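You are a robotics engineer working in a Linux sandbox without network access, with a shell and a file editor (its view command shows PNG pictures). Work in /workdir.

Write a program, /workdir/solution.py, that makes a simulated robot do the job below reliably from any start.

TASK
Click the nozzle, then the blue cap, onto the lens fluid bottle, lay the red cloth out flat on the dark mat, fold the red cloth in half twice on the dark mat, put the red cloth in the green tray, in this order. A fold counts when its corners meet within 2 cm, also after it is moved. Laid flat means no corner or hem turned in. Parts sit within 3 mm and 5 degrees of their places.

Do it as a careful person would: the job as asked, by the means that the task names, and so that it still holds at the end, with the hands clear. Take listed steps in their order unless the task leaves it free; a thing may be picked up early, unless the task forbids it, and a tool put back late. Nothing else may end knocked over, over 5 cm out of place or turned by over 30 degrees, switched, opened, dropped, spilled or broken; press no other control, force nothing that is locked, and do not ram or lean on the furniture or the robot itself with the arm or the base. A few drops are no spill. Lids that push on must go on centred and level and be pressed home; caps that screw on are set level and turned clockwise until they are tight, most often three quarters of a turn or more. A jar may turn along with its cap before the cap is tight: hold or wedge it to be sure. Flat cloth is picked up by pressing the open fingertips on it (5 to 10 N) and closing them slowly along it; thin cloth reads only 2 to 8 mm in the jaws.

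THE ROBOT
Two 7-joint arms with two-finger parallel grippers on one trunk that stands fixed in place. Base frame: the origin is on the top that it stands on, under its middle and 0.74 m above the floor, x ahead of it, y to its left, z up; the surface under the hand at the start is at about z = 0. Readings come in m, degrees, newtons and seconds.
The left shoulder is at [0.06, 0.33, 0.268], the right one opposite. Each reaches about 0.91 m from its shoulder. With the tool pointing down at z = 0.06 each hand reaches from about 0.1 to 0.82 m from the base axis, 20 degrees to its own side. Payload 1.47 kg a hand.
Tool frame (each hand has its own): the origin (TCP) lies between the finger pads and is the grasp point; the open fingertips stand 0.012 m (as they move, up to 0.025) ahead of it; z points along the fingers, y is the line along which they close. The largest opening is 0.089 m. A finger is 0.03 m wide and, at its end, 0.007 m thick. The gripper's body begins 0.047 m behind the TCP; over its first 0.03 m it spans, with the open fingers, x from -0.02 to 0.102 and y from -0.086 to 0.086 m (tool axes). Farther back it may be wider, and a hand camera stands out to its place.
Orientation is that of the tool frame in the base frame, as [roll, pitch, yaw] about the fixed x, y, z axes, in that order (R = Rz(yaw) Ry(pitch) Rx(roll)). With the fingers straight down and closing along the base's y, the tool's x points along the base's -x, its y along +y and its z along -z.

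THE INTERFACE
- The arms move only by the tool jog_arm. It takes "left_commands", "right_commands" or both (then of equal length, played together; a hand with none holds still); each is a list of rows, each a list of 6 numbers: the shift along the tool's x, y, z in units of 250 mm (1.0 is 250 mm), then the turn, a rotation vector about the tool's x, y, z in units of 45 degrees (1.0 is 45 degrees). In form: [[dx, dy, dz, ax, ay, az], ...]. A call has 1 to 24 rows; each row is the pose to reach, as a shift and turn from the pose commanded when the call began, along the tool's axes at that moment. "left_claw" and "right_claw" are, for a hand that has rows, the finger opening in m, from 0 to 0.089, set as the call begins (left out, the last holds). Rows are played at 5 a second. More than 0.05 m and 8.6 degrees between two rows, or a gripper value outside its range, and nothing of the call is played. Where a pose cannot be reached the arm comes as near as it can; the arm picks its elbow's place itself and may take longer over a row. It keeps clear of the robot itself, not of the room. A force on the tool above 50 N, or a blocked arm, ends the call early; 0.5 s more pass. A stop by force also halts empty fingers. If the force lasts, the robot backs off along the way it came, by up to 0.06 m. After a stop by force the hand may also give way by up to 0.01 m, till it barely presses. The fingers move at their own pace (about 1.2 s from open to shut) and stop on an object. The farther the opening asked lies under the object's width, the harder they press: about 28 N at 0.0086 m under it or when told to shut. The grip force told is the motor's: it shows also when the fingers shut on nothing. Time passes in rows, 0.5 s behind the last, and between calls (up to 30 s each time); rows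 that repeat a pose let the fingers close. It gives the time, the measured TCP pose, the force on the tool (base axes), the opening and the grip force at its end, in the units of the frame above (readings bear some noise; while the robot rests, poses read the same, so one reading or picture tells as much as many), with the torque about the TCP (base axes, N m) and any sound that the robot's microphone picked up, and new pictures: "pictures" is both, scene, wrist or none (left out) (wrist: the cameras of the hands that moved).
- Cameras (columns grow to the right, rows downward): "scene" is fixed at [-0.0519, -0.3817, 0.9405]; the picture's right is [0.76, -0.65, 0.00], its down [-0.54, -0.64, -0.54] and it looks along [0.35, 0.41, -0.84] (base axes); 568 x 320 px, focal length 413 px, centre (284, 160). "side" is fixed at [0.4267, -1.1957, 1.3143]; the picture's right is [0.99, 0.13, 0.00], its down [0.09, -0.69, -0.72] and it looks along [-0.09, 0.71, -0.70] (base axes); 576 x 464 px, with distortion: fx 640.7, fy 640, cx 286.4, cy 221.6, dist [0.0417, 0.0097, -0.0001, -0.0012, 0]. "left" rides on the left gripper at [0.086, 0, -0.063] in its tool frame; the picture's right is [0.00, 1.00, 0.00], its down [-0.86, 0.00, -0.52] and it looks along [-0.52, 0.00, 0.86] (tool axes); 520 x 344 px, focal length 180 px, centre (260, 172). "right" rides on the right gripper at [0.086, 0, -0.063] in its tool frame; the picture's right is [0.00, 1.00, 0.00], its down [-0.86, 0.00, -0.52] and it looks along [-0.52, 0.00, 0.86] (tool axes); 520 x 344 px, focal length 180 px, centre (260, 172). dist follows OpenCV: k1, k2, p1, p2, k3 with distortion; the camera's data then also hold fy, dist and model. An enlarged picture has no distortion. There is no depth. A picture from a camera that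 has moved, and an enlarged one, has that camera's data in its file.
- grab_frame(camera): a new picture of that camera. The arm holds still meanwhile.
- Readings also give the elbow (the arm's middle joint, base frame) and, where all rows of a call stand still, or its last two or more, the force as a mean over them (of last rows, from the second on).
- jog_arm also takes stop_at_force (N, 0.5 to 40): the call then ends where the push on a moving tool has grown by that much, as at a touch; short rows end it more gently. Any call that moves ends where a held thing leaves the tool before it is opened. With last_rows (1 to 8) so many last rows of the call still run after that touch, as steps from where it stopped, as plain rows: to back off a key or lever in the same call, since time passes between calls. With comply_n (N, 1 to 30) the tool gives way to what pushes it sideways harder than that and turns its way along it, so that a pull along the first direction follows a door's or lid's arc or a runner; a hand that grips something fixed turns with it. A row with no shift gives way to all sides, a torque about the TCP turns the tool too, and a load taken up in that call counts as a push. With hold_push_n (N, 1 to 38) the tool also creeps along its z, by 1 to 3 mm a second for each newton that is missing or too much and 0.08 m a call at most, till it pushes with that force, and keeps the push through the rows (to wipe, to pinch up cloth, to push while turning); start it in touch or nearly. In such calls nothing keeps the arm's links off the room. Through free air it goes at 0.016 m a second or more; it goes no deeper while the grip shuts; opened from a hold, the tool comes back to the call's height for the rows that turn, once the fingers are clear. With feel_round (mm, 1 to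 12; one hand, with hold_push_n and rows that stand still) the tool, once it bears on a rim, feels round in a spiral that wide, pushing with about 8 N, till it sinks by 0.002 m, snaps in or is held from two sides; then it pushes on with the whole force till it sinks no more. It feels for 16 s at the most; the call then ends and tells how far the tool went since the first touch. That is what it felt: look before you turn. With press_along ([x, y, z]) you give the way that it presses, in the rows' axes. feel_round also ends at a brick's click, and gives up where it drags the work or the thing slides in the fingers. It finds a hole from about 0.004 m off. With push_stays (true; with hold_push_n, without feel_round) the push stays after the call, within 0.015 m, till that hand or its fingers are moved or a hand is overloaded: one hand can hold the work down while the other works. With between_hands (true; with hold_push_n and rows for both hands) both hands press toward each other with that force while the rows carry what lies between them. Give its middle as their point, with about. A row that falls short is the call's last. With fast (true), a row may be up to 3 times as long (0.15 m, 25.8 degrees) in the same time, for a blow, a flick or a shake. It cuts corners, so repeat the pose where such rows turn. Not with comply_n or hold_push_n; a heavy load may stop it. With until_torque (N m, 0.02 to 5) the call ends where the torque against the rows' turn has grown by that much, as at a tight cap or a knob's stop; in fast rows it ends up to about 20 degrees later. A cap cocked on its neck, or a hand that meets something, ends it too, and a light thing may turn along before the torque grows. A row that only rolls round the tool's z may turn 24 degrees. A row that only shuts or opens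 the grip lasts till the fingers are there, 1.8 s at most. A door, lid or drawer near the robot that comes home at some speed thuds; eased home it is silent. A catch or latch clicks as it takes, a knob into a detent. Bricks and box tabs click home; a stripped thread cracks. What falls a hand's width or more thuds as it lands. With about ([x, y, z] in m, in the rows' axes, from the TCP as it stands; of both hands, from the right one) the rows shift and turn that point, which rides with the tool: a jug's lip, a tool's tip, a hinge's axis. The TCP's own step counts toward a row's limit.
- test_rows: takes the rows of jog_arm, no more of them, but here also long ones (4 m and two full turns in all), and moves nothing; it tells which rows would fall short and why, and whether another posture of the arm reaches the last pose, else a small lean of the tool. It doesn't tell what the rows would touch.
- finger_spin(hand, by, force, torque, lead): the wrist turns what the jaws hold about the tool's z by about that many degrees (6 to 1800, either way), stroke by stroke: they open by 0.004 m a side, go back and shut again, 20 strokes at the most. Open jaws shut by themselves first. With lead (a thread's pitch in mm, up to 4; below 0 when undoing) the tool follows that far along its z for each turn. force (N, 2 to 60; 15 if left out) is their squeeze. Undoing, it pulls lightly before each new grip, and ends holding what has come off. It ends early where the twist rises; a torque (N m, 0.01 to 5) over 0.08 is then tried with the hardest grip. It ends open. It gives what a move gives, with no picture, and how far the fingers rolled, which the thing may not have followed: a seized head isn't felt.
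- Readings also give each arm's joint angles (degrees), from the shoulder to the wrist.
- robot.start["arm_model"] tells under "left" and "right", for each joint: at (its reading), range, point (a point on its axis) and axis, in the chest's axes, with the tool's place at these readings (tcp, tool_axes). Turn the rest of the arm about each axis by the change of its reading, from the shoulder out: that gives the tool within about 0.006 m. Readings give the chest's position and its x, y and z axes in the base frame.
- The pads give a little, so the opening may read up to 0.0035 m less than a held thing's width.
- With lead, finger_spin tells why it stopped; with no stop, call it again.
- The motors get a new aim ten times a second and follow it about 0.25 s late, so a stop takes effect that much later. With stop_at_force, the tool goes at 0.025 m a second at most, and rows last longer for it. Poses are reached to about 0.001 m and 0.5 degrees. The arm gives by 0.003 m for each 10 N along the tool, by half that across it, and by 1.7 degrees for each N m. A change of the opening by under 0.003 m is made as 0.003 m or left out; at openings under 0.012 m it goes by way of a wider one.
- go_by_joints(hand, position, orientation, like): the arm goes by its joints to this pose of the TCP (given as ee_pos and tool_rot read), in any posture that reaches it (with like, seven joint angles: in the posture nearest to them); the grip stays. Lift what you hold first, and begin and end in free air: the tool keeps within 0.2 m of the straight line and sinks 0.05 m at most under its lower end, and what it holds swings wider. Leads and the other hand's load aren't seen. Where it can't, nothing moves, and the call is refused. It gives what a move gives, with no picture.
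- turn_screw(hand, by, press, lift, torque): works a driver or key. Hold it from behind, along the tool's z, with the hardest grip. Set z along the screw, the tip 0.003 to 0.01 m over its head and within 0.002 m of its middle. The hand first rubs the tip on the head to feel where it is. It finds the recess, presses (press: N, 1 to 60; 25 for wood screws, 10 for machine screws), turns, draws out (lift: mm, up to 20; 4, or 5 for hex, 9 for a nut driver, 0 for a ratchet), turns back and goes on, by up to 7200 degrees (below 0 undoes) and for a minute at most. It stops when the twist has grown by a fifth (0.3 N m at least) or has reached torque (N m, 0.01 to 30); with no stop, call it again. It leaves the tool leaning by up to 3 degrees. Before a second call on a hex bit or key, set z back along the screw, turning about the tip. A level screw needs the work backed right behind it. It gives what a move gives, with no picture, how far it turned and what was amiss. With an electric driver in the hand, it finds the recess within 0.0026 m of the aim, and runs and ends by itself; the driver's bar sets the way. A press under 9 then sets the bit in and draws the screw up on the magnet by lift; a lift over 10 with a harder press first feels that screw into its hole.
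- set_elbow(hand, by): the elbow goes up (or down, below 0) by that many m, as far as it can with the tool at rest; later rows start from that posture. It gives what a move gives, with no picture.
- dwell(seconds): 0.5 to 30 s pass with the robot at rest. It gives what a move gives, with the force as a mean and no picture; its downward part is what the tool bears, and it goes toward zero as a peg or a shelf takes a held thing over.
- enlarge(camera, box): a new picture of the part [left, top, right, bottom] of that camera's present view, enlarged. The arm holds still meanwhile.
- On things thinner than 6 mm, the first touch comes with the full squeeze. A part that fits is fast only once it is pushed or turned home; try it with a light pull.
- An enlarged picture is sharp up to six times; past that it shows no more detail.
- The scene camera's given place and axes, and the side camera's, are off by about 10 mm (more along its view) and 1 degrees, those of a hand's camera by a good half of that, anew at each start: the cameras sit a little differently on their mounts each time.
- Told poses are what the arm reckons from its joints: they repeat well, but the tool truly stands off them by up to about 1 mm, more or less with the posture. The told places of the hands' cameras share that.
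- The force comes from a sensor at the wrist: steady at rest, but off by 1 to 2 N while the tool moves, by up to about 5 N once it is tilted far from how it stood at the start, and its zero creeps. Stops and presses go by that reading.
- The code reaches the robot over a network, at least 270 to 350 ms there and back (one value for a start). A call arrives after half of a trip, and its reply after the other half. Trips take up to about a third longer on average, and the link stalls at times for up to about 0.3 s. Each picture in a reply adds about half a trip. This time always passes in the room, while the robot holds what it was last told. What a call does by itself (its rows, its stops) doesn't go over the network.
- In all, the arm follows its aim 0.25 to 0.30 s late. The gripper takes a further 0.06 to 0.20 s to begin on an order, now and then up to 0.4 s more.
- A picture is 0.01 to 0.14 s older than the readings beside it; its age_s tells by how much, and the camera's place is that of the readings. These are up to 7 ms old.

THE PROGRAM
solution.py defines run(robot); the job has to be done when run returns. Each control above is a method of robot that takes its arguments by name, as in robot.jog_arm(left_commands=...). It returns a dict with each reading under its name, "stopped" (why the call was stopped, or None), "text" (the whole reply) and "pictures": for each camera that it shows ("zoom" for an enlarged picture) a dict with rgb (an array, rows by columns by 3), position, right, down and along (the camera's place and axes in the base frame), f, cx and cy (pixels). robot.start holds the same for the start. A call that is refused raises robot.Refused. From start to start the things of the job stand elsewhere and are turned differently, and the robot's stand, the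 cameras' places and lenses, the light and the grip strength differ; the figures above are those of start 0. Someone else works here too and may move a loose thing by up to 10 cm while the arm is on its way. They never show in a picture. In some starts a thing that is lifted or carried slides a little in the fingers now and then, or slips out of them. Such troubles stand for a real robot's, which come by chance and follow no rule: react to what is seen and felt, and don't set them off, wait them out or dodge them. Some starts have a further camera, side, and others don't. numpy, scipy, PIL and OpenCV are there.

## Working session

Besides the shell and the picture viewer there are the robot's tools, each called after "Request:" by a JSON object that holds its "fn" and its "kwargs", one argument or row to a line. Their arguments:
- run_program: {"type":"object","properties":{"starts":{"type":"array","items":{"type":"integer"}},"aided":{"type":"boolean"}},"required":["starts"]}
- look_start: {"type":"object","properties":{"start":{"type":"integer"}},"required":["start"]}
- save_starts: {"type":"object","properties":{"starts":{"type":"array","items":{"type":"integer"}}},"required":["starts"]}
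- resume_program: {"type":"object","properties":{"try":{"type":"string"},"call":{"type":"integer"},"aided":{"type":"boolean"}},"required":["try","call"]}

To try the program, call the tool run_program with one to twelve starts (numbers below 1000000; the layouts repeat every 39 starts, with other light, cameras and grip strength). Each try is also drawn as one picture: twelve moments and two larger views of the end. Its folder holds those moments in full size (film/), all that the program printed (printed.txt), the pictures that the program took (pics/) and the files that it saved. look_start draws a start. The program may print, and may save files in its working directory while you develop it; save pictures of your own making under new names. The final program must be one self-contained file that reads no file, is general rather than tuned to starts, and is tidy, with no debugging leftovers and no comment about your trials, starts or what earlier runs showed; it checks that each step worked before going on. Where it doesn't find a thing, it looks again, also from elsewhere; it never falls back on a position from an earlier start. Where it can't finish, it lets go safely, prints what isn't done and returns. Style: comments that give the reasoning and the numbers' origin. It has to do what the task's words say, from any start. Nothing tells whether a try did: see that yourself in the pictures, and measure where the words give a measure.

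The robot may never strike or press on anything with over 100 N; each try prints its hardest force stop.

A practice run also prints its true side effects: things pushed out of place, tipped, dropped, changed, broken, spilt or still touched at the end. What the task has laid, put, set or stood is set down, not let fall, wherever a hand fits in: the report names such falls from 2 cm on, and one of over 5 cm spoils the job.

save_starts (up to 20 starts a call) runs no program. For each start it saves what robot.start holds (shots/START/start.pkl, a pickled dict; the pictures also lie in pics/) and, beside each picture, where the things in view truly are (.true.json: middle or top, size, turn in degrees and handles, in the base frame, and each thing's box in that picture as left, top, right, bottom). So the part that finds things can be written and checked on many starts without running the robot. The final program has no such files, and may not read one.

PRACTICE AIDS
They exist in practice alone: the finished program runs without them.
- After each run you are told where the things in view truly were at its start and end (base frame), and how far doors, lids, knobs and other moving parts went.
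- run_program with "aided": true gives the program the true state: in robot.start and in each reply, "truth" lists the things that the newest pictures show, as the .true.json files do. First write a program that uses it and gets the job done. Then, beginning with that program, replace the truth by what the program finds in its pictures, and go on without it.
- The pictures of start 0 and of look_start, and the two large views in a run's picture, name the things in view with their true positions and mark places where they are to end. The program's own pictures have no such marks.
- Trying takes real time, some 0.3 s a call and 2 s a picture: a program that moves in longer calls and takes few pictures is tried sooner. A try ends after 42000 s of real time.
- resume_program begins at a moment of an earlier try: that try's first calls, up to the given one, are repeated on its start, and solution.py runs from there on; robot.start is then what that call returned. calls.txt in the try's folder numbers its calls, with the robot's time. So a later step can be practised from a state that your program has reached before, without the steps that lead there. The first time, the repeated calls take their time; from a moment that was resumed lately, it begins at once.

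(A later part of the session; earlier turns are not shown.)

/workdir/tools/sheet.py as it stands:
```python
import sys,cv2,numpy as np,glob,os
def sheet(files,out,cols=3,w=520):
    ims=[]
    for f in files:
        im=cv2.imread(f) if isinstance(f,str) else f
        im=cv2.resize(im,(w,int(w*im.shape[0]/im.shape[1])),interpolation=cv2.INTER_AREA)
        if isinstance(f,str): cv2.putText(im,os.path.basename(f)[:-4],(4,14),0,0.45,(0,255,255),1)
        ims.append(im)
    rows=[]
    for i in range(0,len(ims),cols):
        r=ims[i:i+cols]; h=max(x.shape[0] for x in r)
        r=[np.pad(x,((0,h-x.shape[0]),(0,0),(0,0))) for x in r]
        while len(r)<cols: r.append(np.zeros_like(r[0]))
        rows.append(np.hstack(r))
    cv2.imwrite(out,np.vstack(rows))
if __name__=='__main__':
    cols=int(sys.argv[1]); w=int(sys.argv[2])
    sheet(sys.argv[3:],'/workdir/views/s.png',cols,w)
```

Request:
{"fn": "run_program", "kwargs": {
  "starts": [1,2,7,8,9,10,11,14,18,19,24,26],
  "aided": true
}}

```text
start 1: the program ran to its end; ended at 563 s after 258 calls; force stops 0; side effects: none; picture: runs/080_start1/film.png
truly, at the start (base frame, m): lens fluid bottle middle [0.261, -0.082, 0.037], turned -107.0 degrees; white dropper nozzle middle [0.107, 0.08, 0.014], turned 165.0 degrees; blue dropper cap middle [0.266, -0.152, 0.01], turned 27.0 degrees; red cloth middle [0.202, -0.256, 0.014], its own corners [[0.13, -0.196, 0.002], [0.093, -0.235, 0.001], [0.185, -0.386, 0.001], [0.312, -0.322, 0.001]], 29% lying open; dark mat top [0.355, 0.23, 0.0], turned 90.0 degrees; cloth tray top [0.499, -0.165, 0.004], turned -78.0 degrees; green tray middle [0.499, -0.165, 0.011], turned -78.0 degrees; pegged wooden platter middle [0.255, -0.57, 0.019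], turned -90.0 degrees
truly, at the end (base frame, m): lens fluid bottle middle [0.261, -0.082, 0.037], turned -107.0 degrees; white dropper nozzle middle [0.107, 0.08, 0.014], turned 165.0 degrees; blue dropper cap middle [0.266, -0.152, 0.01], turned 27.0 degrees; red cloth middle [0.407, 0.174, 0.003], its own corners [[0.253, 0.237, 0.005], [0.26, 0.227, 0.008], [0.471, 0.023, 0.002], [0.45, 0.022, 0.002]], 51% lying open; dark mat top [0.355, 0.23, 0.0], turned 90.0 degrees; cloth tray top [0.499, -0.165, 0.004], turned -78.0 degrees; folded green t-shirt middle [0.255, 0.601, 0.03], turned -89.0 degrees; folded orange t-shirt middle [0.261, 0.607, 0.01], turned -91.0 degrees; green tray middle [0.499, -0.165, 0.011], turned -78.0 degrees; small yellow t-shirt middle [0.538, 0.62, 0.035], its own corners (two of the hem, then the upper outer ends) [[0.441, 0.599, 0.002], [0.531, 0.585, 0.001], [0.61, 0.549, 0.001], [0.504, 0.718, 0.001]], the middle of its top edge [0.636, 0.659, 0.008], 23% lying open; pegged wooden platter middle [0.255, -0.57, 0.019], turned -90.0 degrees
Trying again: the first fold is askew
Stopped: time. Not done: lay the cloth out flat; fold the cloth twice; put the cloth in the tray.
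| flat10 S21! t563

start 2: the program ran to its end; ended at 552 s after 253 calls; force stops 0; side effects: none; picture: runs/080_start2/film.png
truly, at the start (base frame, m): lens fluid bottle middle [0.338, -0.168, 0.037], turned -85.0 degrees; white dropper nozzle middle [0.229, -0.148, 0.014], turned 170.0 degrees; blue dropper cap middle [0.201, -0.196, 0.01], turned -138.0 degrees; red cloth middle [0.278, -0.351, 0.017], its own corners [[0.198, -0.278, 0.005], [0.236, -0.343, 0.001], [0.272, -0.481, 0.001], [0.382, -0.324, 0.003]], 29% lying open; dark mat top [0.405, 0.13, 0.0], turned 90.0 degrees; cloth tray top [0.564, -0.263, 0.004], turned -82.0 degrees; green tray middle [0.564, -0.263, 0.011], turned -82.0 degrees; pegged wooden platter middle [0.305, -0.67, 0.019], turned -90.0 degrees; window handle middle [0.779, -0.594, 0.537], turned to 0.0 degrees (shut 0.0, open 90.0)
truly, at the end (base frame, m): lens fluid bottle middle [0.338, -0.168, 0.037], turned -85.0 degrees; white dropper nozzle middle [0.229, -0.148, 0.014], turned 170.0 degrees; blue dropper cap middle [0.201, -0.196, 0.01], turned -138.0 degrees; red cloth middle [0.415, 0.078, 0.007], its own corners [[0.356, 0.009, 0.001], [0.501, 0.016, 0.001], [0.543, 0.223, 0.001], [0.268, 0.166, 0.002]], 65% lying open; dark mat top [0.405, 0.13, 0.0], turned 90.0 degrees; cloth tray top [0.564, -0.263, 0.004], turned -82.0 degrees; folded green t-shirt middle [0.305, 0.501, 0.03], turned -89.0 degrees; folded orange t-shirt middle [0.311, 0.506, 0.01], turned -91.0 degrees; green tray middle [0.564, -0.263, 0.011], turned -82.0 degrees; small yellow t-shirt middle [0.589, 0.52, 0.035], its own corners (two of the hem, then the upper outer ends) [[0.491, 0.498, 0.002], [0.581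, 0.484, 0.001], [0.66, 0.449, 0.001], [0.554, 0.618, 0.001]], the middle of its top edge [0.686, 0.559, 0.008], 23% lying open
truly, parts that move: window handle turns from 0 (shut) to 90 (open) degrees: 0 at the start, 0 to 0 on the way, 0 at the end
Stopped: time. Not done: lay the cloth out flat; fold the cloth twice; put the cloth in the tray.
t552

start 7: the program ran to its end; ended at 443 s after 218 calls; force stops 0; side effects: none; picture: runs/080_start7/film.png
truly, at the start (base frame, m): lens fluid bottle middle [0.282, -0.086, 0.037], turned -90.0 degrees; white dropper nozzle middle [0.219, -0.109, 0.014], turned 65.0 degrees; blue dropper cap middle [0.157, -0.174, 0.01], turned -83.0 degrees; red cloth middle [0.253, -0.299, 0.016], its own corners [[0.167, -0.235, 0.01], [0.219, -0.281, 0.001], [0.233, -0.427, 0.001], [0.378, -0.292, 0.001]], 31% lying open; dark mat top [0.355, 0.18, 0.0], turned 90.0 degrees; cloth tray top [0.527, -0.219, 0.004], turned -115.0 degrees; pegged wooden platter middle [0.255, -0.62, 0.019], turned -90.0 degrees; green tray middle [0.527, -0.219, 0.011], turned -115.0 degrees
truly, at the end (base frame, m): lens fluid bottle middle [0.282, -0.086, 0.037], turned -90.0 degrees; white dropper nozzle middle [0.219, -0.109, 0.014], turned 65.0 degrees; blue dropper cap middle [0.157, -0.174, 0.01], turned -83.0 degrees; red cloth middle [0.524, -0.22, 0.007], its own corners [[0.491, -0.131, 0.005], [0.495, -0.125, 0.009], [0.502, -0.121, 0.008], [0.489, -0.13, 0.011]], 27% lying open; dark mat top [0.355, 0.18, 0.0], turned 90.0 degrees; cloth tray top [0.523, -0.216, 0.004], turned -112.0 degrees; folded green t-shirt middle [0.255, 0.551, 0.03], turned -89.0 degrees; folded orange t-shirt middle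 [0.261, 0.557, 0.01], turned -91.0 degrees; green tray middle [0.523, -0.216, 0.011], turned -112.0 degrees; small yellow t-shirt middle [0.538, 0.57, 0.035], its own corners (two of the hem, then the upper outer ends) [[0.441, 0.549, 0.002], [0.531, 0.535, 0.001], [0.61, 0.499, 0.001], [0.504, 0.668, 0.001]], the middle of its top edge [0.636, 0.609, 0.008], 23% lying open
| flat5 S17 P37 P36 T17 T16! t442

start 8: the program ran to its end; ended at 446 s after 219 calls; force stops 0; side effects: none; picture: runs/080_start8/film.png
truly, at the start (base frame, m): lens fluid bottle middle [0.139, -0.046, 0.037], turned -142.0 degrees; white dropper nozzle middle [0.318, -0.096, 0.014], turned 142.0 degrees; blue dropper cap middle [0.101, -0.147, 0.01], turned -180.0 degrees; red cloth middle [0.303, -0.299, 0.016], its own corners [[0.217, -0.235, 0.01], [0.269, -0.281, 0.001], [0.283, -0.427, 0.001], [0.428, -0.292, 0.001]], 31% lying open; dark mat top [0.405, 0.18, 0.0], turned 90.0 degrees; cloth tray top [0.548, -0.124, 0.004], turned -74.0 degrees; pegged wooden platter middle [0.305, -0.62, 0.019], turned -90.0 degrees; nylon glide ring middle [0.12, -0.545, 0.006], turned 90.0 degrees; green tray middle [0.548, -0.124, 0.011], turned -74.0 degrees
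truly, at the end (base frame, m): lens fluid bottle middle [0.139, -0.046, 0.037], turned -142.0 degrees; white dropper nozzle middle [0.318, -0.096, 0.014], turned 142.0 degrees; blue dropper cap middle [0.101, -0.147, 0.01], turned -180.0 degrees; red cloth middle [0.543, -0.11, 0.007], its own corners [[0.458, -0.058, 0.006], [0.458, -0.058, 0.007], [0.456, -0.069, 0.007], [0.458, -0.065, 0.005]], 27% lying open; dark mat top [0.405, 0.18, 0.0], turned 90.0 degrees; cloth tray top [0.547, -0.111, 0.004], turned -73.0 degrees; folded green t-shirt middle [0.305, 0.551, 0.03], turned -89.0 degrees; folded orange t-shirt middle [0.311, 0.556, 0.01], turned -91.0 degrees; green tray middle [0.547, -0.111, 0.011], turned -73.0 degrees; small yellow t-shirt middle [0.589, 0.57, 0.035], its own corners (two of the hem, then the upper outer ends) [[0.491, 0.548, 0.002], [0.581, 0.534, 0.001], [0.66, 0.499, 0.001], [0.554, 0.668, 0.001]], the middle of its top edge [0.686, 0.609, 0.008], 23% lying open
| flat5 S4 P20! P16 T12 T11 t446

start 9: the program ran to its end; ended at 664 s after 338 calls; force stops 0; side effects: none; picture: runs/080_start9/film.png
truly, at the start (base frame, m): lens fluid bottle middle [0.299, -0.079, 0.037], turned 71.0 degrees; white dropper nozzle middle [0.197, -0.188, 0.014], turned -138.0 degrees; blue dropper cap middle [0.156, -0.074, 0.01], turned 0.0 degrees; red cloth middle [0.264, -0.3, 0.014], its own corners [[0.196, -0.225, 0.005], [0.151, -0.284, 0.02], [0.261, -0.441, 0.001], [0.383, -0.36, 0.001]], 32% lying open; dark mat top [0.405, 0.18, 0.0], turned 90.0 degrees; cloth tray top [0.584, -0.097, 0.004], turned -70.0 degrees; green tray middle [0.584, -0.097, 0.011], turned -70.0 degrees; pegged wooden platter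 middle [0.305, -0.62, 0.019], turned -90.0 degrees; window handle middle [0.779, -0.544, 0.537], turned to 0.0 degrees (shut 0.0, open 90.0)
truly, at the end (base frame, m): lens fluid bottle middle [0.299, -0.079, 0.037], turned 71.0 degrees; white dropper nozzle middle [0.197, -0.188, 0.014], turned -138.0 degrees; blue dropper cap middle [0.156, -0.074, 0.01], turned 0.0 degrees; red cloth middle [0.591, -0.077, 0.012], its own corners [[0.517, -0.005, 0.005], [0.502, -0.036, 0.006], [0.512, -0.022, 0.005], [0.56, 0.014, 0.01]], 28% lying open; dark mat top [0.405, 0.18, 0.0], turned 90.0 degrees; cloth tray top [0.589, -0.09, 0.004], turned -68.0 degrees; folded green t-shirt middle [0.305, 0.551, 0.03], turned -89.0 degrees; folded orange t-shirt middle [0.311, 0.556, 0.01], turned -91.0 degrees; small yellow t-shirt middle [0.589, 0.57, 0.035], its own corners (two of the hem, then the upper outer ends) [[0.491, 0.548, 0.002], [0.581, 0.534, 0.001], [0.66, 0.499, 0.001], [0.554, 0.668, 0.001]], the middle of its top edge [0.686, 0.609, 0.008], 23% lying open; green tray middle [0.589, -0.09, 0.011], turned -68.0 degrees
truly, parts that move: window handle turns from 0 (shut) to 90 (open) degrees: 0 at the start, 0 to 0 on the way, 0 at the end
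| flat11 S5 P71! P85! T79! T77! t664

start 10: the program ran to its end; ended at 476 s after 241 calls; force stops 0; side effects: none; picture: runs/080_start10/film.png
truly, at the start (base frame, m): lens fluid bottle middle [0.244, -0.098, 0.037], turned -67.0 degrees; white dropper nozzle middle [0.056, -0.167, 0.014], turned -65.0 degrees; blue dropper cap middle [0.172, -0.03, 0.01], turned 47.0 degrees; red cloth middle [0.238, -0.243, 0.017], its own corners [[0.153, -0.178, 0.005], [0.189, -0.248, 0.001], [0.229, -0.37, 0.001], [0.372, -0.255, 0.001]], 31% lying open; dark mat top [0.355, 0.23, 0.0], turned 90.0 degrees; cloth tray top [0.526, -0.136, 0.004], turned -94.0 degrees; pegged wooden platter middle [0.255, -0.57, 0.019], turned -90.0 degrees; iron carousel foot middle [0.265, -0.825, 0.042], turned -90.0 degrees; red spindle knob middle [0.07, -0.665, 0.01], turned 90.0 degrees; grey lens cup middle [0.07, -0.755, 0.011], turned 90.0 degrees; brass collar middle [0.07, -0.585, 0.004], turned 90.0 degrees; green tray middle [0.526, -0.136, 0.011], turned -94.0 degrees; nylon glide ring middle [0.07, -0.495, 0.006], turned 90.0 degrees; yellow-taped lens middle [0.265, -0.99, 0.024], turned -70.0 degrees; blue-taped lens middle [0.165, -0.99, 0.029], turned -80.0 degrees
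truly, at the end (base frame, m): lens fluid bottle middle [0.244, -0.098, 0.037], turned -67.0 degrees; white dropper nozzle middle [0.056, -0.167, 0.014], turned -65.0 degrees; blue dropper cap middle [0.172, -0.03, 0.01], turned 47.0 degrees; red cloth middle [0.522, -0.12, 0.011], its own corners [[0.492, -0.025, 0.023], [0.504, -0.026, 0.023], [0.428, -0.075, 0.005], [0.45, -0.059, 0.006]], 31% lying open; dark mat top [0.355, 0.23, 0.0], turned 90.0 degrees; cloth tray top [0.523, -0.134, 0.004], turned -92.0 degrees; folded green t-shirt middle [0.255, 0.601, 0.03], turned -89.0 degrees; folded orange t-shirt middle [0.261, 0.606, 0.01], turned -91.0 degrees; small yellow t-shirt middle [0.539, 0.62, 0.035], its own corners (two of the hem, then the upper outer ends) [[0.441, 0.598, 0.002], [0.531, 0.584, 0.001], [0.61, 0.549, 0.001], [0.504, 0.718, 0.001]], the middle of its top edge [0.636, 0.659, 0.008], 23% lying open; green tray middle [0.523, -0.134, 0.011], turned -92.0 degrees; pegged wooden platter middle [0.255, -0.57, 0.019], turned -90.0 degrees
| flat6 S22 P30! P54! T60! T92! t476

start 11: the program ran to its end; ended at 544 s after 255 calls; force stops 0; side effects: none; picture: runs/080_start11/film.png
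truly, at the start (base frame, m): lens fluid bottle middle [0.405, -0.056, 0.037], turned -34.0 degrees; white dropper nozzle middle [0.264, -0.058, 0.014], turned -104.0 degrees; blue dropper cap middle [0.316, -0.09, 0.01], turned 132.0 degrees; red cloth middle [0.303, -0.249, 0.016], its own corners [[0.217, -0.185, 0.01], [0.269, -0.231, 0.001], [0.283, -0.377, 0.001], [0.428, -0.242, 0.001]], 31% lying open; dark mat top [0.405, 0.23, 0.0], turned 90.0 degrees; cloth tray top [0.576, -0.104, 0.004], turned -89.0 degrees; green tray middle [0.576, -0.104, 0.011], turned -89.0 degrees; pegged wooden platter middle [0.305, -0.57, 0.019], turned -90.0 degrees
truly, at the end (base frame, m): lens fluid bottle middle [0.405, -0.056, 0.037], turned -34.0 degrees; white dropper nozzle middle [0.264, -0.058, 0.014], turned -104.0 degrees; blue dropper cap middle [0.316, -0.09, 0.01], turned 132.0 degrees; red cloth middle [0.412, 0.202, 0.002], its own corners [[0.265, 0.346, 0.004], [0.266, 0.059, 0.001], [0.561, 0.054, 0.001], [0.551, 0.35, 0.001]], 99% lying open; dark mat top [0.405, 0.23, 0.0], turned 90.0 degrees; cloth tray top [0.576, -0.104, 0.004], turned -89.0 degrees; folded green t-shirt middle [0.305, 0.601, 0.03], turned -89.0 degrees; folded orange t-shirt middle [0.311, 0.607, 0.01], turned -91.0 degrees; small yellow t-shirt middle [0.588, 0.62, 0.035], its own corners (two of the hem, then the upper outer ends) [[0.491, 0.599, 0.002], [0.581, 0.585, 0.001], [0.66, 0.55, 0.001], [0.554, 0.718, 0.001]], the middle of its top edge [0.686, 0.659, 0.008], 23% lying open; green tray middle [0.576, -0.104, 0.011], turned -89.0 degrees; pegged wooden platter middle [0.305, -0.57, 0.019], turned -90.0 degrees; nylon glide ring middle [0.12, -0.495, 0.006], turned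 90.0 degrees
Stopped: time. Not done: lay the cloth out flat; fold the cloth twice; put the cloth in the tray.
t544

start 14: the program ran to its end; ended at 423 s after 206 calls; force stops 0; side effects: none; picture: runs/080_start14/film.png
truly, at the start (base frame, m): lens fluid bottle middle [0.359, -0.193, 0.037], turned 107.0 degrees; white dropper nozzle middle [0.349, -0.125, 0.014], turned 120.0 degrees; blue dropper cap middle [0.094, -0.091, 0.01], turned 68.0 degrees; red cloth middle [0.303, -0.299, 0.016], its own corners [[0.217, -0.235, 0.01], [0.269, -0.281, 0.001], [0.283, -0.427, 0.001], [0.428, -0.292, 0.001]], 31% lying open; dark mat top [0.405, 0.18, 0.0], turned 90.0 degrees; cloth tray top [0.564, -0.127, 0.004], turned -91.0 degrees; green tray middle [0.564, -0.127, 0.011], turned -91.0 degrees
truly, at the end (base frame, m): lens fluid bottle middle [0.359, -0.193, 0.037], turned 107.0 degrees; white dropper nozzle middle [0.349, -0.125, 0.014], turned 120.0 degrees; blue dropper cap middle [0.094, -0.091, 0.01], turned 68.0 degrees; red cloth middle [0.56, -0.12, 0.007], its own corners [[0.513, -0.031, 0.007], [0.509, -0.032, 0.008], [0.504, -0.037, 0.01], [0.517, -0.036, 0.005]], 27% lying open; dark mat top [0.405, 0.18, 0.0], turned 90.0 degrees; cloth tray top [0.56, -0.123, 0.004], turned -88.0 degrees; folded green t-shirt middle [0.305, 0.551, 0.03], turned -89.0 degrees; folded orange t-shirt middle [0.311, 0.557, 0.01], turned -91.0 degrees; green tray middle [0.56, -0.123, 0.011], turned -88.0 degrees; small yellow t-shirt middle [0.588, 0.57, 0.035], its own corners (two of the hem, then the upper outer ends) [[0.491, 0.549, 0.002], [0.581, 0.535, 0.001], [0.66, 0.5, 0.001], [0.554, 0.668, 0.001]], the middle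 of its top edge [0.686, 0.609, 0.008], 23% lying open
| flat4 S4 P19! P18! T17! T14! t423

start 18: the program ran to its end; ended at 466 s after 241 calls; force stops 0; side effects: none; picture: runs/080_start18/film.png
truly, at the start (base frame, m): lens fluid bottle middle [0.341, -0.112, 0.037], turned -85.0 degrees; white dropper nozzle middle [0.18, -0.125, 0.014], turned 11.0 degrees; blue dropper cap middle [0.226, -0.144, 0.01], turned 95.0 degrees; red cloth middle [0.303, -0.299, 0.016], its own corners [[0.217, -0.235, 0.01], [0.269, -0.281, 0.001], [0.283, -0.427, 0.001], [0.428, -0.292, 0.001]], 31% lying open; dark mat top [0.405, 0.18, 0.0], turned 90.0 degrees; cloth tray top [0.546, -0.173, 0.004], turned -80.0 degrees; green tray middle [0.546, -0.173, 0.011], turned -80.0 degrees; pegged wooden platter middle [0.305, -0.62, 0.019], turned -90.0 degrees; nylon glide ring middle [0.12, -0.545, 0.006], turned 90.0 degrees
truly, at the end (base frame, m): lens fluid bottle middle [0.341, -0.112, 0.037], turned -85.0 degrees; white dropper nozzle middle [0.18, -0.125, 0.014], turned 11.0 degrees; blue dropper cap middle [0.226, -0.144, 0.01], turned 95.0 degrees; red cloth middle [0.544, -0.168, 0.007], its own corners [[0.478, -0.092, 0.006], [0.478, -0.094, 0.007], [0.472, -0.099, 0.007], [0.478, -0.098, 0.005]], 27% lying open; dark mat top [0.405, 0.18, 0.0], turned 90.0 degrees; cloth tray top [0.539, -0.171, 0.004], turned -78.0 degrees; folded green t-shirt middle [0.305, 0.551, 0.03], turned -89.0 degrees; folded orange t-shirt middle [0.311, 0.556, 0.01], turned -91.0 degrees; green tray middle [0.539, -0.171, 0.011], turned -78.0 degrees; small yellow t-shirt middle [0.589, 0.57, 0.035], its own corners (two of the hem, then the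 upper outer ends) [[0.491, 0.548, 0.002], [0.581, 0.534, 0.001], [0.66, 0.499, 0.001], [0.554, 0.668, 0.001]], the middle of its top edge [0.686, 0.609, 0.008], 23% lying open
| flat4 S7 P9 P10 T9 T9 t466

start 19: the program ran to its end; ended at 557 s after 266 calls; force stops 0; side effects: none; picture: runs/080_start19/film.png
truly, at the start (base frame, m): lens fluid bottle middle [0.21, -0.084, 0.037], turned 160.0 degrees; white dropper nozzle middle [0.317, -0.089, 0.014], turned 106.0 degrees; blue dropper cap middle [0.065, -0.077, 0.01], turned 168.0 degrees; red cloth middle [0.282, -0.295, 0.016], its own corners [[0.199, -0.232, 0.001], [0.243, -0.3, 0.003], [0.268, -0.424, 0.001], [0.416, -0.324, 0.001]], 31% lying open; dark mat top [0.405, 0.18, 0.0], turned 90.0 degrees; cloth tray top [0.569, -0.175, 0.004], turned -67.0 degrees; pegged wooden platter middle [0.305, -0.62, 0.019], turned -90.0 degrees; window handle middle [0.779, -0.543, 0.537], turned to 0.0 degrees (shut 0.0, open 90.0); green tray middle [0.569, -0.175, 0.011], turned -67.0 degrees
truly, at the end (base frame, m): lens fluid bottle middle [0.21, -0.084, 0.037], turned 160.0 degrees; white dropper nozzle middle [0.317, -0.089, 0.014], turned 106.0 degrees; blue dropper cap middle [0.065, -0.077, 0.01], turned 168.0 degrees; red cloth middle [0.418, 0.141, 0.002], its own corners [[0.265, 0.278, 0.001], [0.29, -0.012, 0.001], [0.559, 0.01, 0.008], [0.557, 0.296, 0.002]], 94% lying open; dark mat top [0.405, 0.18, 0.0], turned 90.0 degrees; cloth tray top [0.569, -0.175, 0.004], turned -67.0 degrees; folded green t-shirt middle [0.305, 0.551, 0.03], turned -89.0 degrees; folded orange t-shirt middle [0.311, 0.557, 0.01], turned -91.0 degrees; green tray middle [0.569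, -0.175, 0.011], turned -67.0 degrees; small yellow t-shirt middle [0.588, 0.57, 0.035], its own corners (two of the hem, then the upper outer ends) [[0.491, 0.549, 0.002], [0.581, 0.535, 0.001], [0.66, 0.5, 0.001], [0.554, 0.668, 0.001]], the middle of its top edge [0.686, 0.609, 0.008], 23% lying open
truly, parts that move: window handle turns from 0 (shut) to 90 (open) degrees: 0 at the start, 0 to 0 on the way, 0 at the end
Stopped: time. Not done: lay the cloth out flat; fold the cloth twice; put the cloth in the tray.
t557

start 24: the program ran to its end; ended at 564 s after 294 calls; force stops 0; side effects: none; picture: runs/080_start24/film.png
truly, at the start (base frame, m): lens fluid bottle middle [0.247, -0.057, 0.037], turned -21.0 degrees; white dropper nozzle middle [0.322, -0.168, 0.014], turned -26.0 degrees; blue dropper cap middle [0.092, -0.081, 0.01], turned -20.0 degrees; red cloth middle [0.253, -0.249, 0.016], its own corners [[0.167, -0.185, 0.01], [0.219, -0.231, 0.001], [0.233, -0.377, 0.001], [0.378, -0.242, 0.001]], 31% lying open; dark mat top [0.355, 0.23, 0.0], turned 90.0 degrees; cloth tray top [0.515, -0.084, 0.004], turned -56.0 degrees; green tray middle [0.515, -0.084, 0.011], turned -56.0 degrees
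truly, at the end (base frame, m): lens fluid bottle middle [0.247, -0.057, 0.037], turned -21.0 degrees; white dropper nozzle middle [0.322, -0.168, 0.014], turned -26.0 degrees; blue dropper cap middle [0.092, -0.081, 0.01], turned -20.0 degrees; red cloth middle [0.516, -0.087, 0.007], its own corners [[0.518, 0.009, 0.005], [0.512, 0.013, 0.005], [0.503, 0.01, 0.012], [0.501, 0.006, 0.012]], 27% lying open; dark mat top [0.355, 0.23, 0.0], turned 90.0 degrees; cloth tray top [0.523, -0.065, 0.004], turned -50.0 degrees; folded green t-shirt middle [0.255, 0.601, 0.03], turned -89.0 degrees; folded orange t-shirt middle [0.261, 0.607, 0.01], turned -91.0 degrees; small yellow t-shirt middle [0.538, 0.62, 0.035], its own corners (two of the hem, then the upper outer ends) [[0.441, 0.599, 0.002], [0.531, 0.585, 0.001], [0.61, 0.549, 0.001], [0.504, 0.718, 0.001]], the middle of its top edge [0.636, 0.659, 0.008], 23% lying open; green tray middle [0.523, -0.065, 0.011], turned -50.0 degrees; pegged wooden platter middle [0.255, -0.57, 0.019], turned -90.0 degrees
Trying again: the packet could not be picked up
Stopped: time. Not done: lay the cloth out flat; fold the cloth twice; put the cloth in the tray.
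| flat6 S2 P29! P33! T20! t564

start 26: the program ran to its end; ended at 424 s after 201 calls; force stops 0; side effects: none; picture: runs/080_start26/film.png
truly, at the start (base frame, m): lens fluid bottle middle [0.131, -0.023, 0.037], turned 113.0 degrees; white dropper nozzle middle [0.32, -0.08, 0.014], turned 135.0 degrees; blue dropper cap middle [0.187, -0.176, 0.01], turned 23.0 degrees; red cloth middle [0.303, -0.299, 0.016], its own corners [[0.217, -0.235, 0.01], [0.269, -0.281, 0.001], [0.283, -0.427, 0.001], [0.428, -0.292, 0.001]], 31% lying open; dark mat top [0.405, 0.18, 0.0], turned 90.0 degrees; cloth tray top [0.537, -0.179, 0.004], turned -77.0 degrees; pegged wooden platter middle [0.305, -0.62, 0.019], turned -90.0 degrees; green tray middle [0.537, -0.179, 0.011], turned -77.0 degrees
truly, at the end (base frame, m): lens fluid bottle middle [0.131, -0.023, 0.037], turned 113.0 degrees; white dropper nozzle middle [0.32, -0.08, 0.014], turned 135.0 degrees; blue dropper cap middle [0.187, -0.176, 0.01], turned 23.0 degrees; red cloth middle [0.531, -0.169, 0.007], its own corners [[0.444, -0.12, 0.008], [0.446, -0.12, 0.009], [0.441, -0.128, 0.01], [0.444, -0.128, 0.005]], 27% lying open; dark mat top [0.405, 0.18, 0.0], turned 90.0 degrees; cloth tray top [0.531, -0.168, 0.004], turned -75.0 degrees; folded green t-shirt middle [0.305, 0.551, 0.03], turned -89.0 degrees; folded orange t-shirt middle [0.311, 0.557, 0.01], turned -91.0 degrees; green tray middle [0.531, -0.168, 0.011], turned -75.0 degrees; small yellow t-shirt middle [0.588, 0.57, 0.035], its own corners (two of the hem, then the upper outer ends) [[0.491, 0.549, 0.002], [0.581, 0.535, 0.001], [0.66, 0.5, 0.001], [0.554, 0.668, 0.001]], the middle of its top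 edge [0.686, 0.609, 0.008], 23% lying open
| flat4 S9 P17! P20! T20! T9 t424
```

```bash
cd /workdir; for s in 7 8 9 10 14 18 24 26; do echo "== $s"; sed -n '/STAGE strip/,$p' runs/080_start$s/log.txt | grep -E '^(ST free|OFF before|STAGE|PINCH)' | sed -E 's/\| z [^|]*\|//; s/\| at.*//; s/\| ptp.*//; s/STAGE //; s/ST free//; s/PINCH \[\(.(l|r)[a-z]*., ([0-9.]*).*/\1\2/' | tr -s ' ' | awk '/^(l|r)[0-9]/||/^ way/{printf "%s ",$0; next}{print}' | cut -c1-190; done; python3 tools/sheet.py 8 240 $(for s in 7 9 10 24 14 26; do ls runs/080_start$s/v_*packet.jpg | head -4; done)
```

```text
== 7
strip spread 17 True box [152.8 301.2] miss 6.4
OFF before 2 e [141, 142, -148, -151] u [-128, -122, -133, -132]
l0.0039  way -4 24 -8 -11 | u -1 -6 -1 8 OI 7 FB -5 -8  packet spread 37 True box [153.1 154. ] miss 3.1
l0.0029  way -5 23 -7 -10 | u 3 -7 -2 6 OI 9 FB -5 -4  packet spread 36 True box [153.2 154.7] miss 4.0
r0.0029  way -1 6 0 -5 | u 1 -7 -1 6 OI 7 FB -6 -5  tray spread 17 True box [152.2 156.9] miss 3.9
r0.0029  way -1 3 2 -4 | u 1 -4 -6 9 OI 10 FB 2 -8  tray spread 16 False box [152.2 159.3] miss 6.7
== 8
strip spread 4 True box [149.1 300.6] miss 4.6
OFF before 2 e [144, 145, -145, -148] u [-128, -128, -131, -129]
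l0.0036  way -1 5 1 -5 | u 8 -2 -12 6 OI 14 FB 9 2  packet spread 20 False box [157.2 160.6] miss 8.8
l0.0028  way -2 4 2 -3 | u 5 3 -10 2 OI 7 FB 13 4  packet spread 16 True box [155.1 155.6] miss 5.7
r0.0028  way -1 2 1 -2 | u 4 2 -8 2 OI 6 FB 11 2  tray spread 12 True box [152.7 154. ] miss 4.9
r0.0028  way -2 2 2 -2 | u 4 -2 -6 4 OI 8 FB 4 0  tray spread 11 True box [152.1 154.2] miss 6.0
== 9
strip spread 5 True box [148.5 301.6] miss 3.5
OFF before 2 e [147, 149, -145, -150] u [-131, -132, -128, -127]
l0.002  way 29 -6 -11 -11 | u 36 -21 -23 7 OI 43 FB 2 29  packet spread 71 False box [155.3 167. ] miss 16.7
l0.002  way 32 -8 -10 -15 | u 42 -18 -33 9 OI 51 FB 15 33  packet spread 85 False box [154. 172.] miss 23.2
r0.0025  way 9 1 1 -10 | u 48 -21 -31 5 OI 52 FB 10 43  tray spread 79 False box [152.7 176.3] miss 22.3
r0.002  way 12 -2 -1 -9 | u 44 -14 -32 2 OI 46 FB 17 42  tray spread 77 False box [153.7 179.1] miss 18.0
== 10
strip spread 22 True box [150.7 304.6] miss 11.0
OFF before 2 e [150, 144, -152, -141] u [-130, -130, -120, -138]
l0.0019  way 2 7 -1 -8 | u 16 -10 -13 7 OI 24 FB 3 9  packet spread 30 False box [156.6 166.8] miss 16.9
l0.0019  way -4 6 -1 -1 | u 11 -13 -26 28 OI 39 FB 13 -18  packet spread 54 False box [162.7 180.4] miss 37.5
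r0.0015  way -3 3 -4 3 | u 12 -10 -31 29 OI 41 FB 20 -17  tray spread 60 False box [167.9 176.9] miss 40.2
r0.0015  way -4 -0 0 4 | u 31 -22 -50 41 OI 72 FB 27 -9  tray spread 92 False box [184. 189.] miss 52.1
== 14
strip spread 4 True box [150.1 300.2] miss 2.7
OFF before 2 e [146, 144, -149, -145] u [-129, -128, -132, -130]
l0.0024  way -1 9 -4 -4 | u 7 -0 -11 5 OI 12 FB 11 2  packet spread 19 False box [159.7 163. ] miss 12.0
l0.0029  way -2 8 -2 -4 | u 3 6 -8 -1 OI 2 FB 15 4  packet spread 18 False box [155. 160.2] miss 6.7
r0.0029  way -1 6 -2 -2 | u 3 7 -8 -2 OI 1 FB 15 5  tray spread 17 False box [152.9 158.1] miss 5.4
r0.0029  way -2 4 -0 -3 | u 3 5 -7 -1 OI 3 FB 12 4  tray spread 14 False box [153.4 157.5] miss 5.4
== 18
strip spread 7 True box [151. 300.3] miss 4.5
OFF before 2 e [149, 148, -146, -140] u [-127, -128, -130, -127]
l0.0041  way -0 5 -4 -1 | u 4 -2 -3 1 OI 5 FB 1 2  packet spread 9 True box [153.8 153.9] miss 6.0
l0.0031  way -2 5 -2 -0 | u 4 2 -5 -0 OI 4 FB 7 4  packet spread 10 True box [154.1 154.7] miss 5.5
r0.0048  way -2 4 -2 0 | u 4 1 -5 -0 OI 4 FB 5 4  tray spread 9 True box [152.9 154. ] miss 3.9
r0.0 r0.0 r0.0029  way -2 3 -0 -0 | u 4 -0 -6 2 OI 6 FB 5 1  tray spread 9 True box [153.1 154.6] miss 5.0
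== 24
strip spread 2 True box [150. 297.7] miss 5.5
OFF before 2 e [147, 146, -145, -146] u [-130, -130, -125, -124]
l0.0031  way 0 2 -1 -1 | u 15 9 -14 -10 OI 5 FB 23 25  packet spread 29 False box [153. 164.7] miss 13.6
l0.0031  way 12 4 -7 -10 | u 4 17 -13 -8 OI -4 FB 30 12  packet spread 33 False box [152.6 162.6] miss 8.6
r0.0028  way -2 2 2 -1 | u 5 11 -8 -6 OI -2 FB 19 11  tray spread 20 False box [151.9 158.5] miss 8.0
r0.0 r0.0 r0.0 
== 26
strip spread 9 True box [150. 303.] miss 13.4
OFF before 2 e [149, 148, -148, -139] u [-126, -130, -128, -129]
l0.0041  way -2 5 -3 -1 | u 8 1 -9 -1 OI 7 FB 10 9  packet spread 17 False box [158. 160.2] miss 8.4
l0.0041  way -2 4 -1 -1 | u 8 5 -11 -2 OI 6 FB 16 11  packet spread 20 False box [156.2 160.9] miss 10.3
r0.0041  way -0 4 -3 -1 | u 8 5 -12 -1 OI 7 FB 17 9  tray spread 20 False box [154.8 163.2] miss 11.8
r0.0029  way -2 2 -0 -0 | u 4 -3 -5 5 OI 8 FB 2 -1  tray spread 9 True box [152.6 156.2] miss 7.6
```

View /workdir/views/s.png

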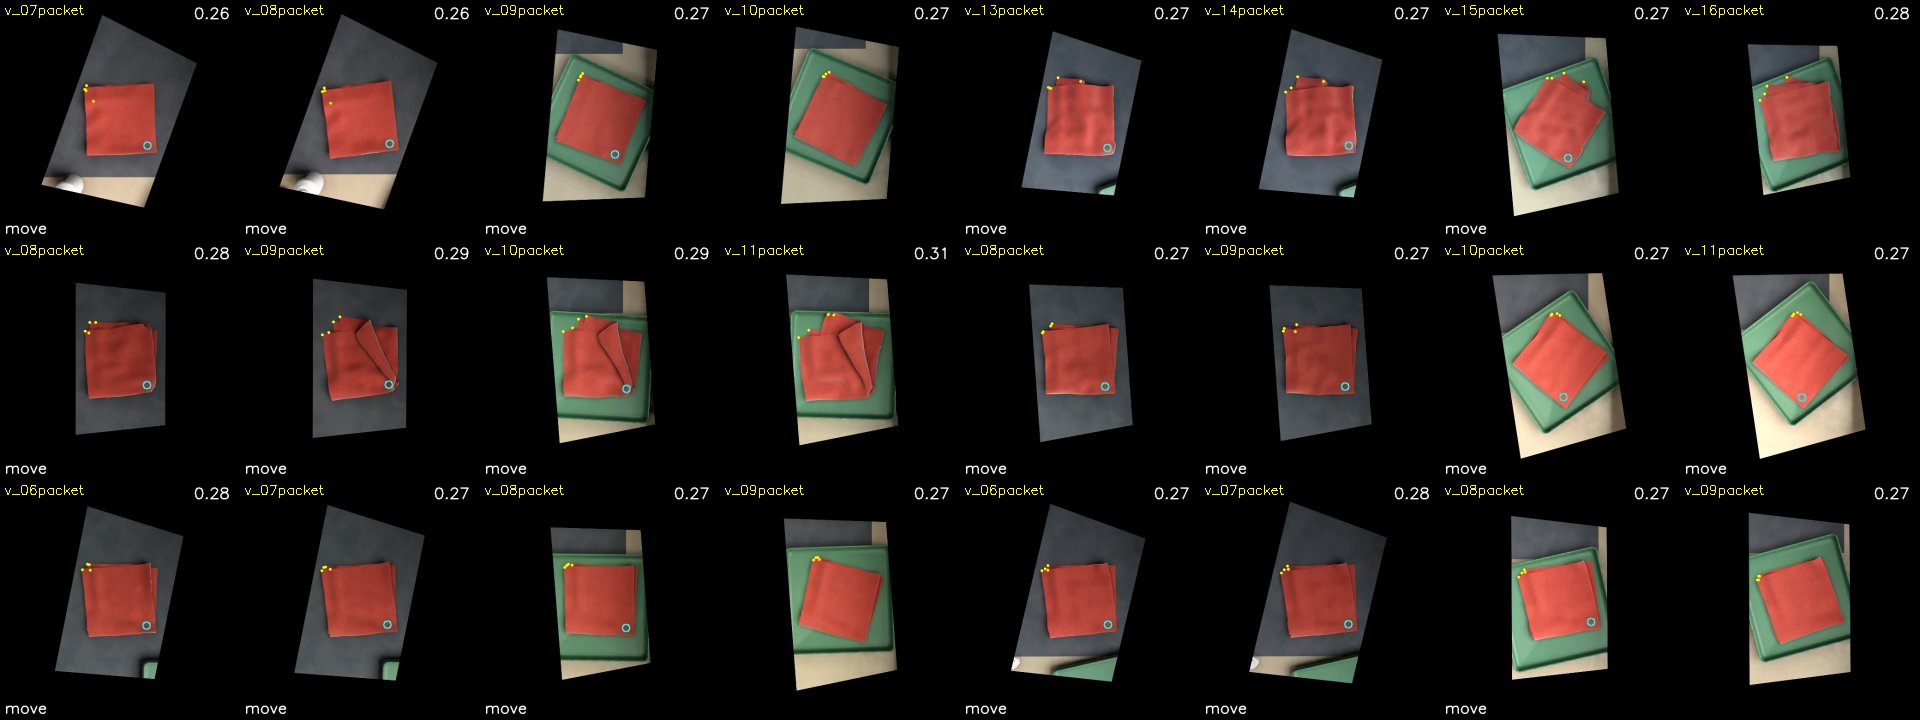

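```bash
cd /workdir
for s in 7 8 9 10 14 18 24 26; do echo "== $s"; sed -n '/STAGE strip/,$p' runs/080_start$s/log.txt | grep -E '^(ST )' | sed -E 's/\| z [^|]*\|//; s/\| ptp[^|]*//; s/^ST free.*(OI.*)\| at.*/ -> \1/; s/ST hung//' | tr -s ' ' | paste - - | sed 3d; done; python3 tools/sheet.py 4 480 $(for s in 9 10; do ls runs/080_start$s/v_*strip.jpg runs/080_start$s/v_*packet.jpg | sort | head -2; done) $(for s in 1 7 24 14; do ls runs/080_start$s/v_*strip.jpg; done)
```

```text
== 7
 way 2 16 -10 -8 | u -4 -5 0 9 OI 5 FB -5 -13 | at 10 -184 w 39	 -> OI 7 FB -5 -8 
 way -1 20 -9 -11 | u 3 -4 -5 7 OI 10 FB 1 -4 | at 4 -182 w 29	 -> OI 9 FB -5 -4 
 way -1 14 -5 -7 | u 2 -4 -9 10 OI 13 FB 5 -8 | at -17 -186 w 29	 -> OI 10 FB 2 -8 
== 8
 way 5 11 -9 -7 | u 8 1 -12 3 OI 11 FB 13 6 | at 7 -188 w 36	 -> OI 14 FB 9 2 
 way 7 8 -7 -8 | u 5 3 -10 2 OI 7 FB 13 3 | at 5 -185 w 28	 -> OI 7 FB 13 4 
 way 7 8 -8 -7 | u 3 1 -9 5 OI 8 FB 10 -1 | at -11 -189 w 28	 -> OI 8 FB 4 0 
== 9
 way 15 10 -15 -10 | u 20 -11 -16 6 OI 27 FB 5 14 | at 14 -186 w 20	 -> OI 43 FB 2 29 
 way 11 11 -8 -15 | u 37 -14 -28 5 OI 41 FB 14 32 | at 18 -182 w 20	 -> OI 51 FB 15 33 
 way -8 13 2 -8 | u 36 -13 -23 1 OI 37 FB 10 35 | at -4 -192 w 20	 -> OI 46 FB 17 42 
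== 10
 way 12 25 -21 -17 | u 7 -8 -10 12 OI 18 FB 2 -5 | at 2 -184 w 19	 -> OI 24 FB 3 9 
 way 7 11 -16 -2 | u 13 -15 -22 24 OI 37 FB 7 -11 | at 10 -183 w 19	 -> OI 39 FB 13 -18 
 way -4 28 -8 -17 | u 25 -16 -40 31 OI 56 FB 24 -6 | at -3 -196 w 15	 -> OI 72 FB 27 -9 
== 14
 way 9 15 -14 -10 | u 5 1 -11 5 OI 10 FB 11 1 | at 5 -186 w 24	 -> OI 12 FB 11 2 
 way 1 11 -6 -6 | u 4 2 -7 1 OI 5 FB 8 3 | at 9 -185 w 29	 -> OI 2 FB 15 4 
 way 1 11 -7 -5 | u 5 4 -8 -0 OI 5 FB 12 5 | at -13 -190 w 29	 -> OI 3 FB 12 4 
== 18
 way 10 15 -14 -11 | u 7 3 -7 -2 OI 5 FB 10 9 | at 7 -187 w 41	 -> OI 5 FB 1 2 
 way 4 7 -7 -5 | u 3 4 -6 -1 OI 2 FB 10 4 | at 5 -184 w 31	 -> OI 4 FB 7 4 
 way 6 8 -10 -4 | u 1 -1 -5 5 OI 7 FB 4 -4 | at -7 -189 w 29	 -> OI 6 FB 5 1 
== 24
 way 16 19 -24 -10 | u 9 7 -7 -9 OI -0 FB 14 18 | at -7 -183 w 31	 -> OI 5 FB 23 25 
 way 7 17 -14 -10 | u 6 7 -8 -4 OI 1 FB 16 10 | at -0 -180 w 31	 -> OI -4 FB 30 12 
== 26
 way 8 15 -13 -10 | u 9 3 -9 -2 OI 7 FB 12 11 | at 6 -186 w 36	 -> OI 7 FB 10 9 
 way 0 9 -5 -4 | u 10 6 -13 -3 OI 7 FB 18 13 | at 9 -183 w 41	 -> OI 6 FB 16 11 
 way 3 9 -8 -4 | u 9 -2 -9 2 OI 11 FB 7 7 | at -30 -186 w 29	 -> OI 8 FB 2 -1 
```

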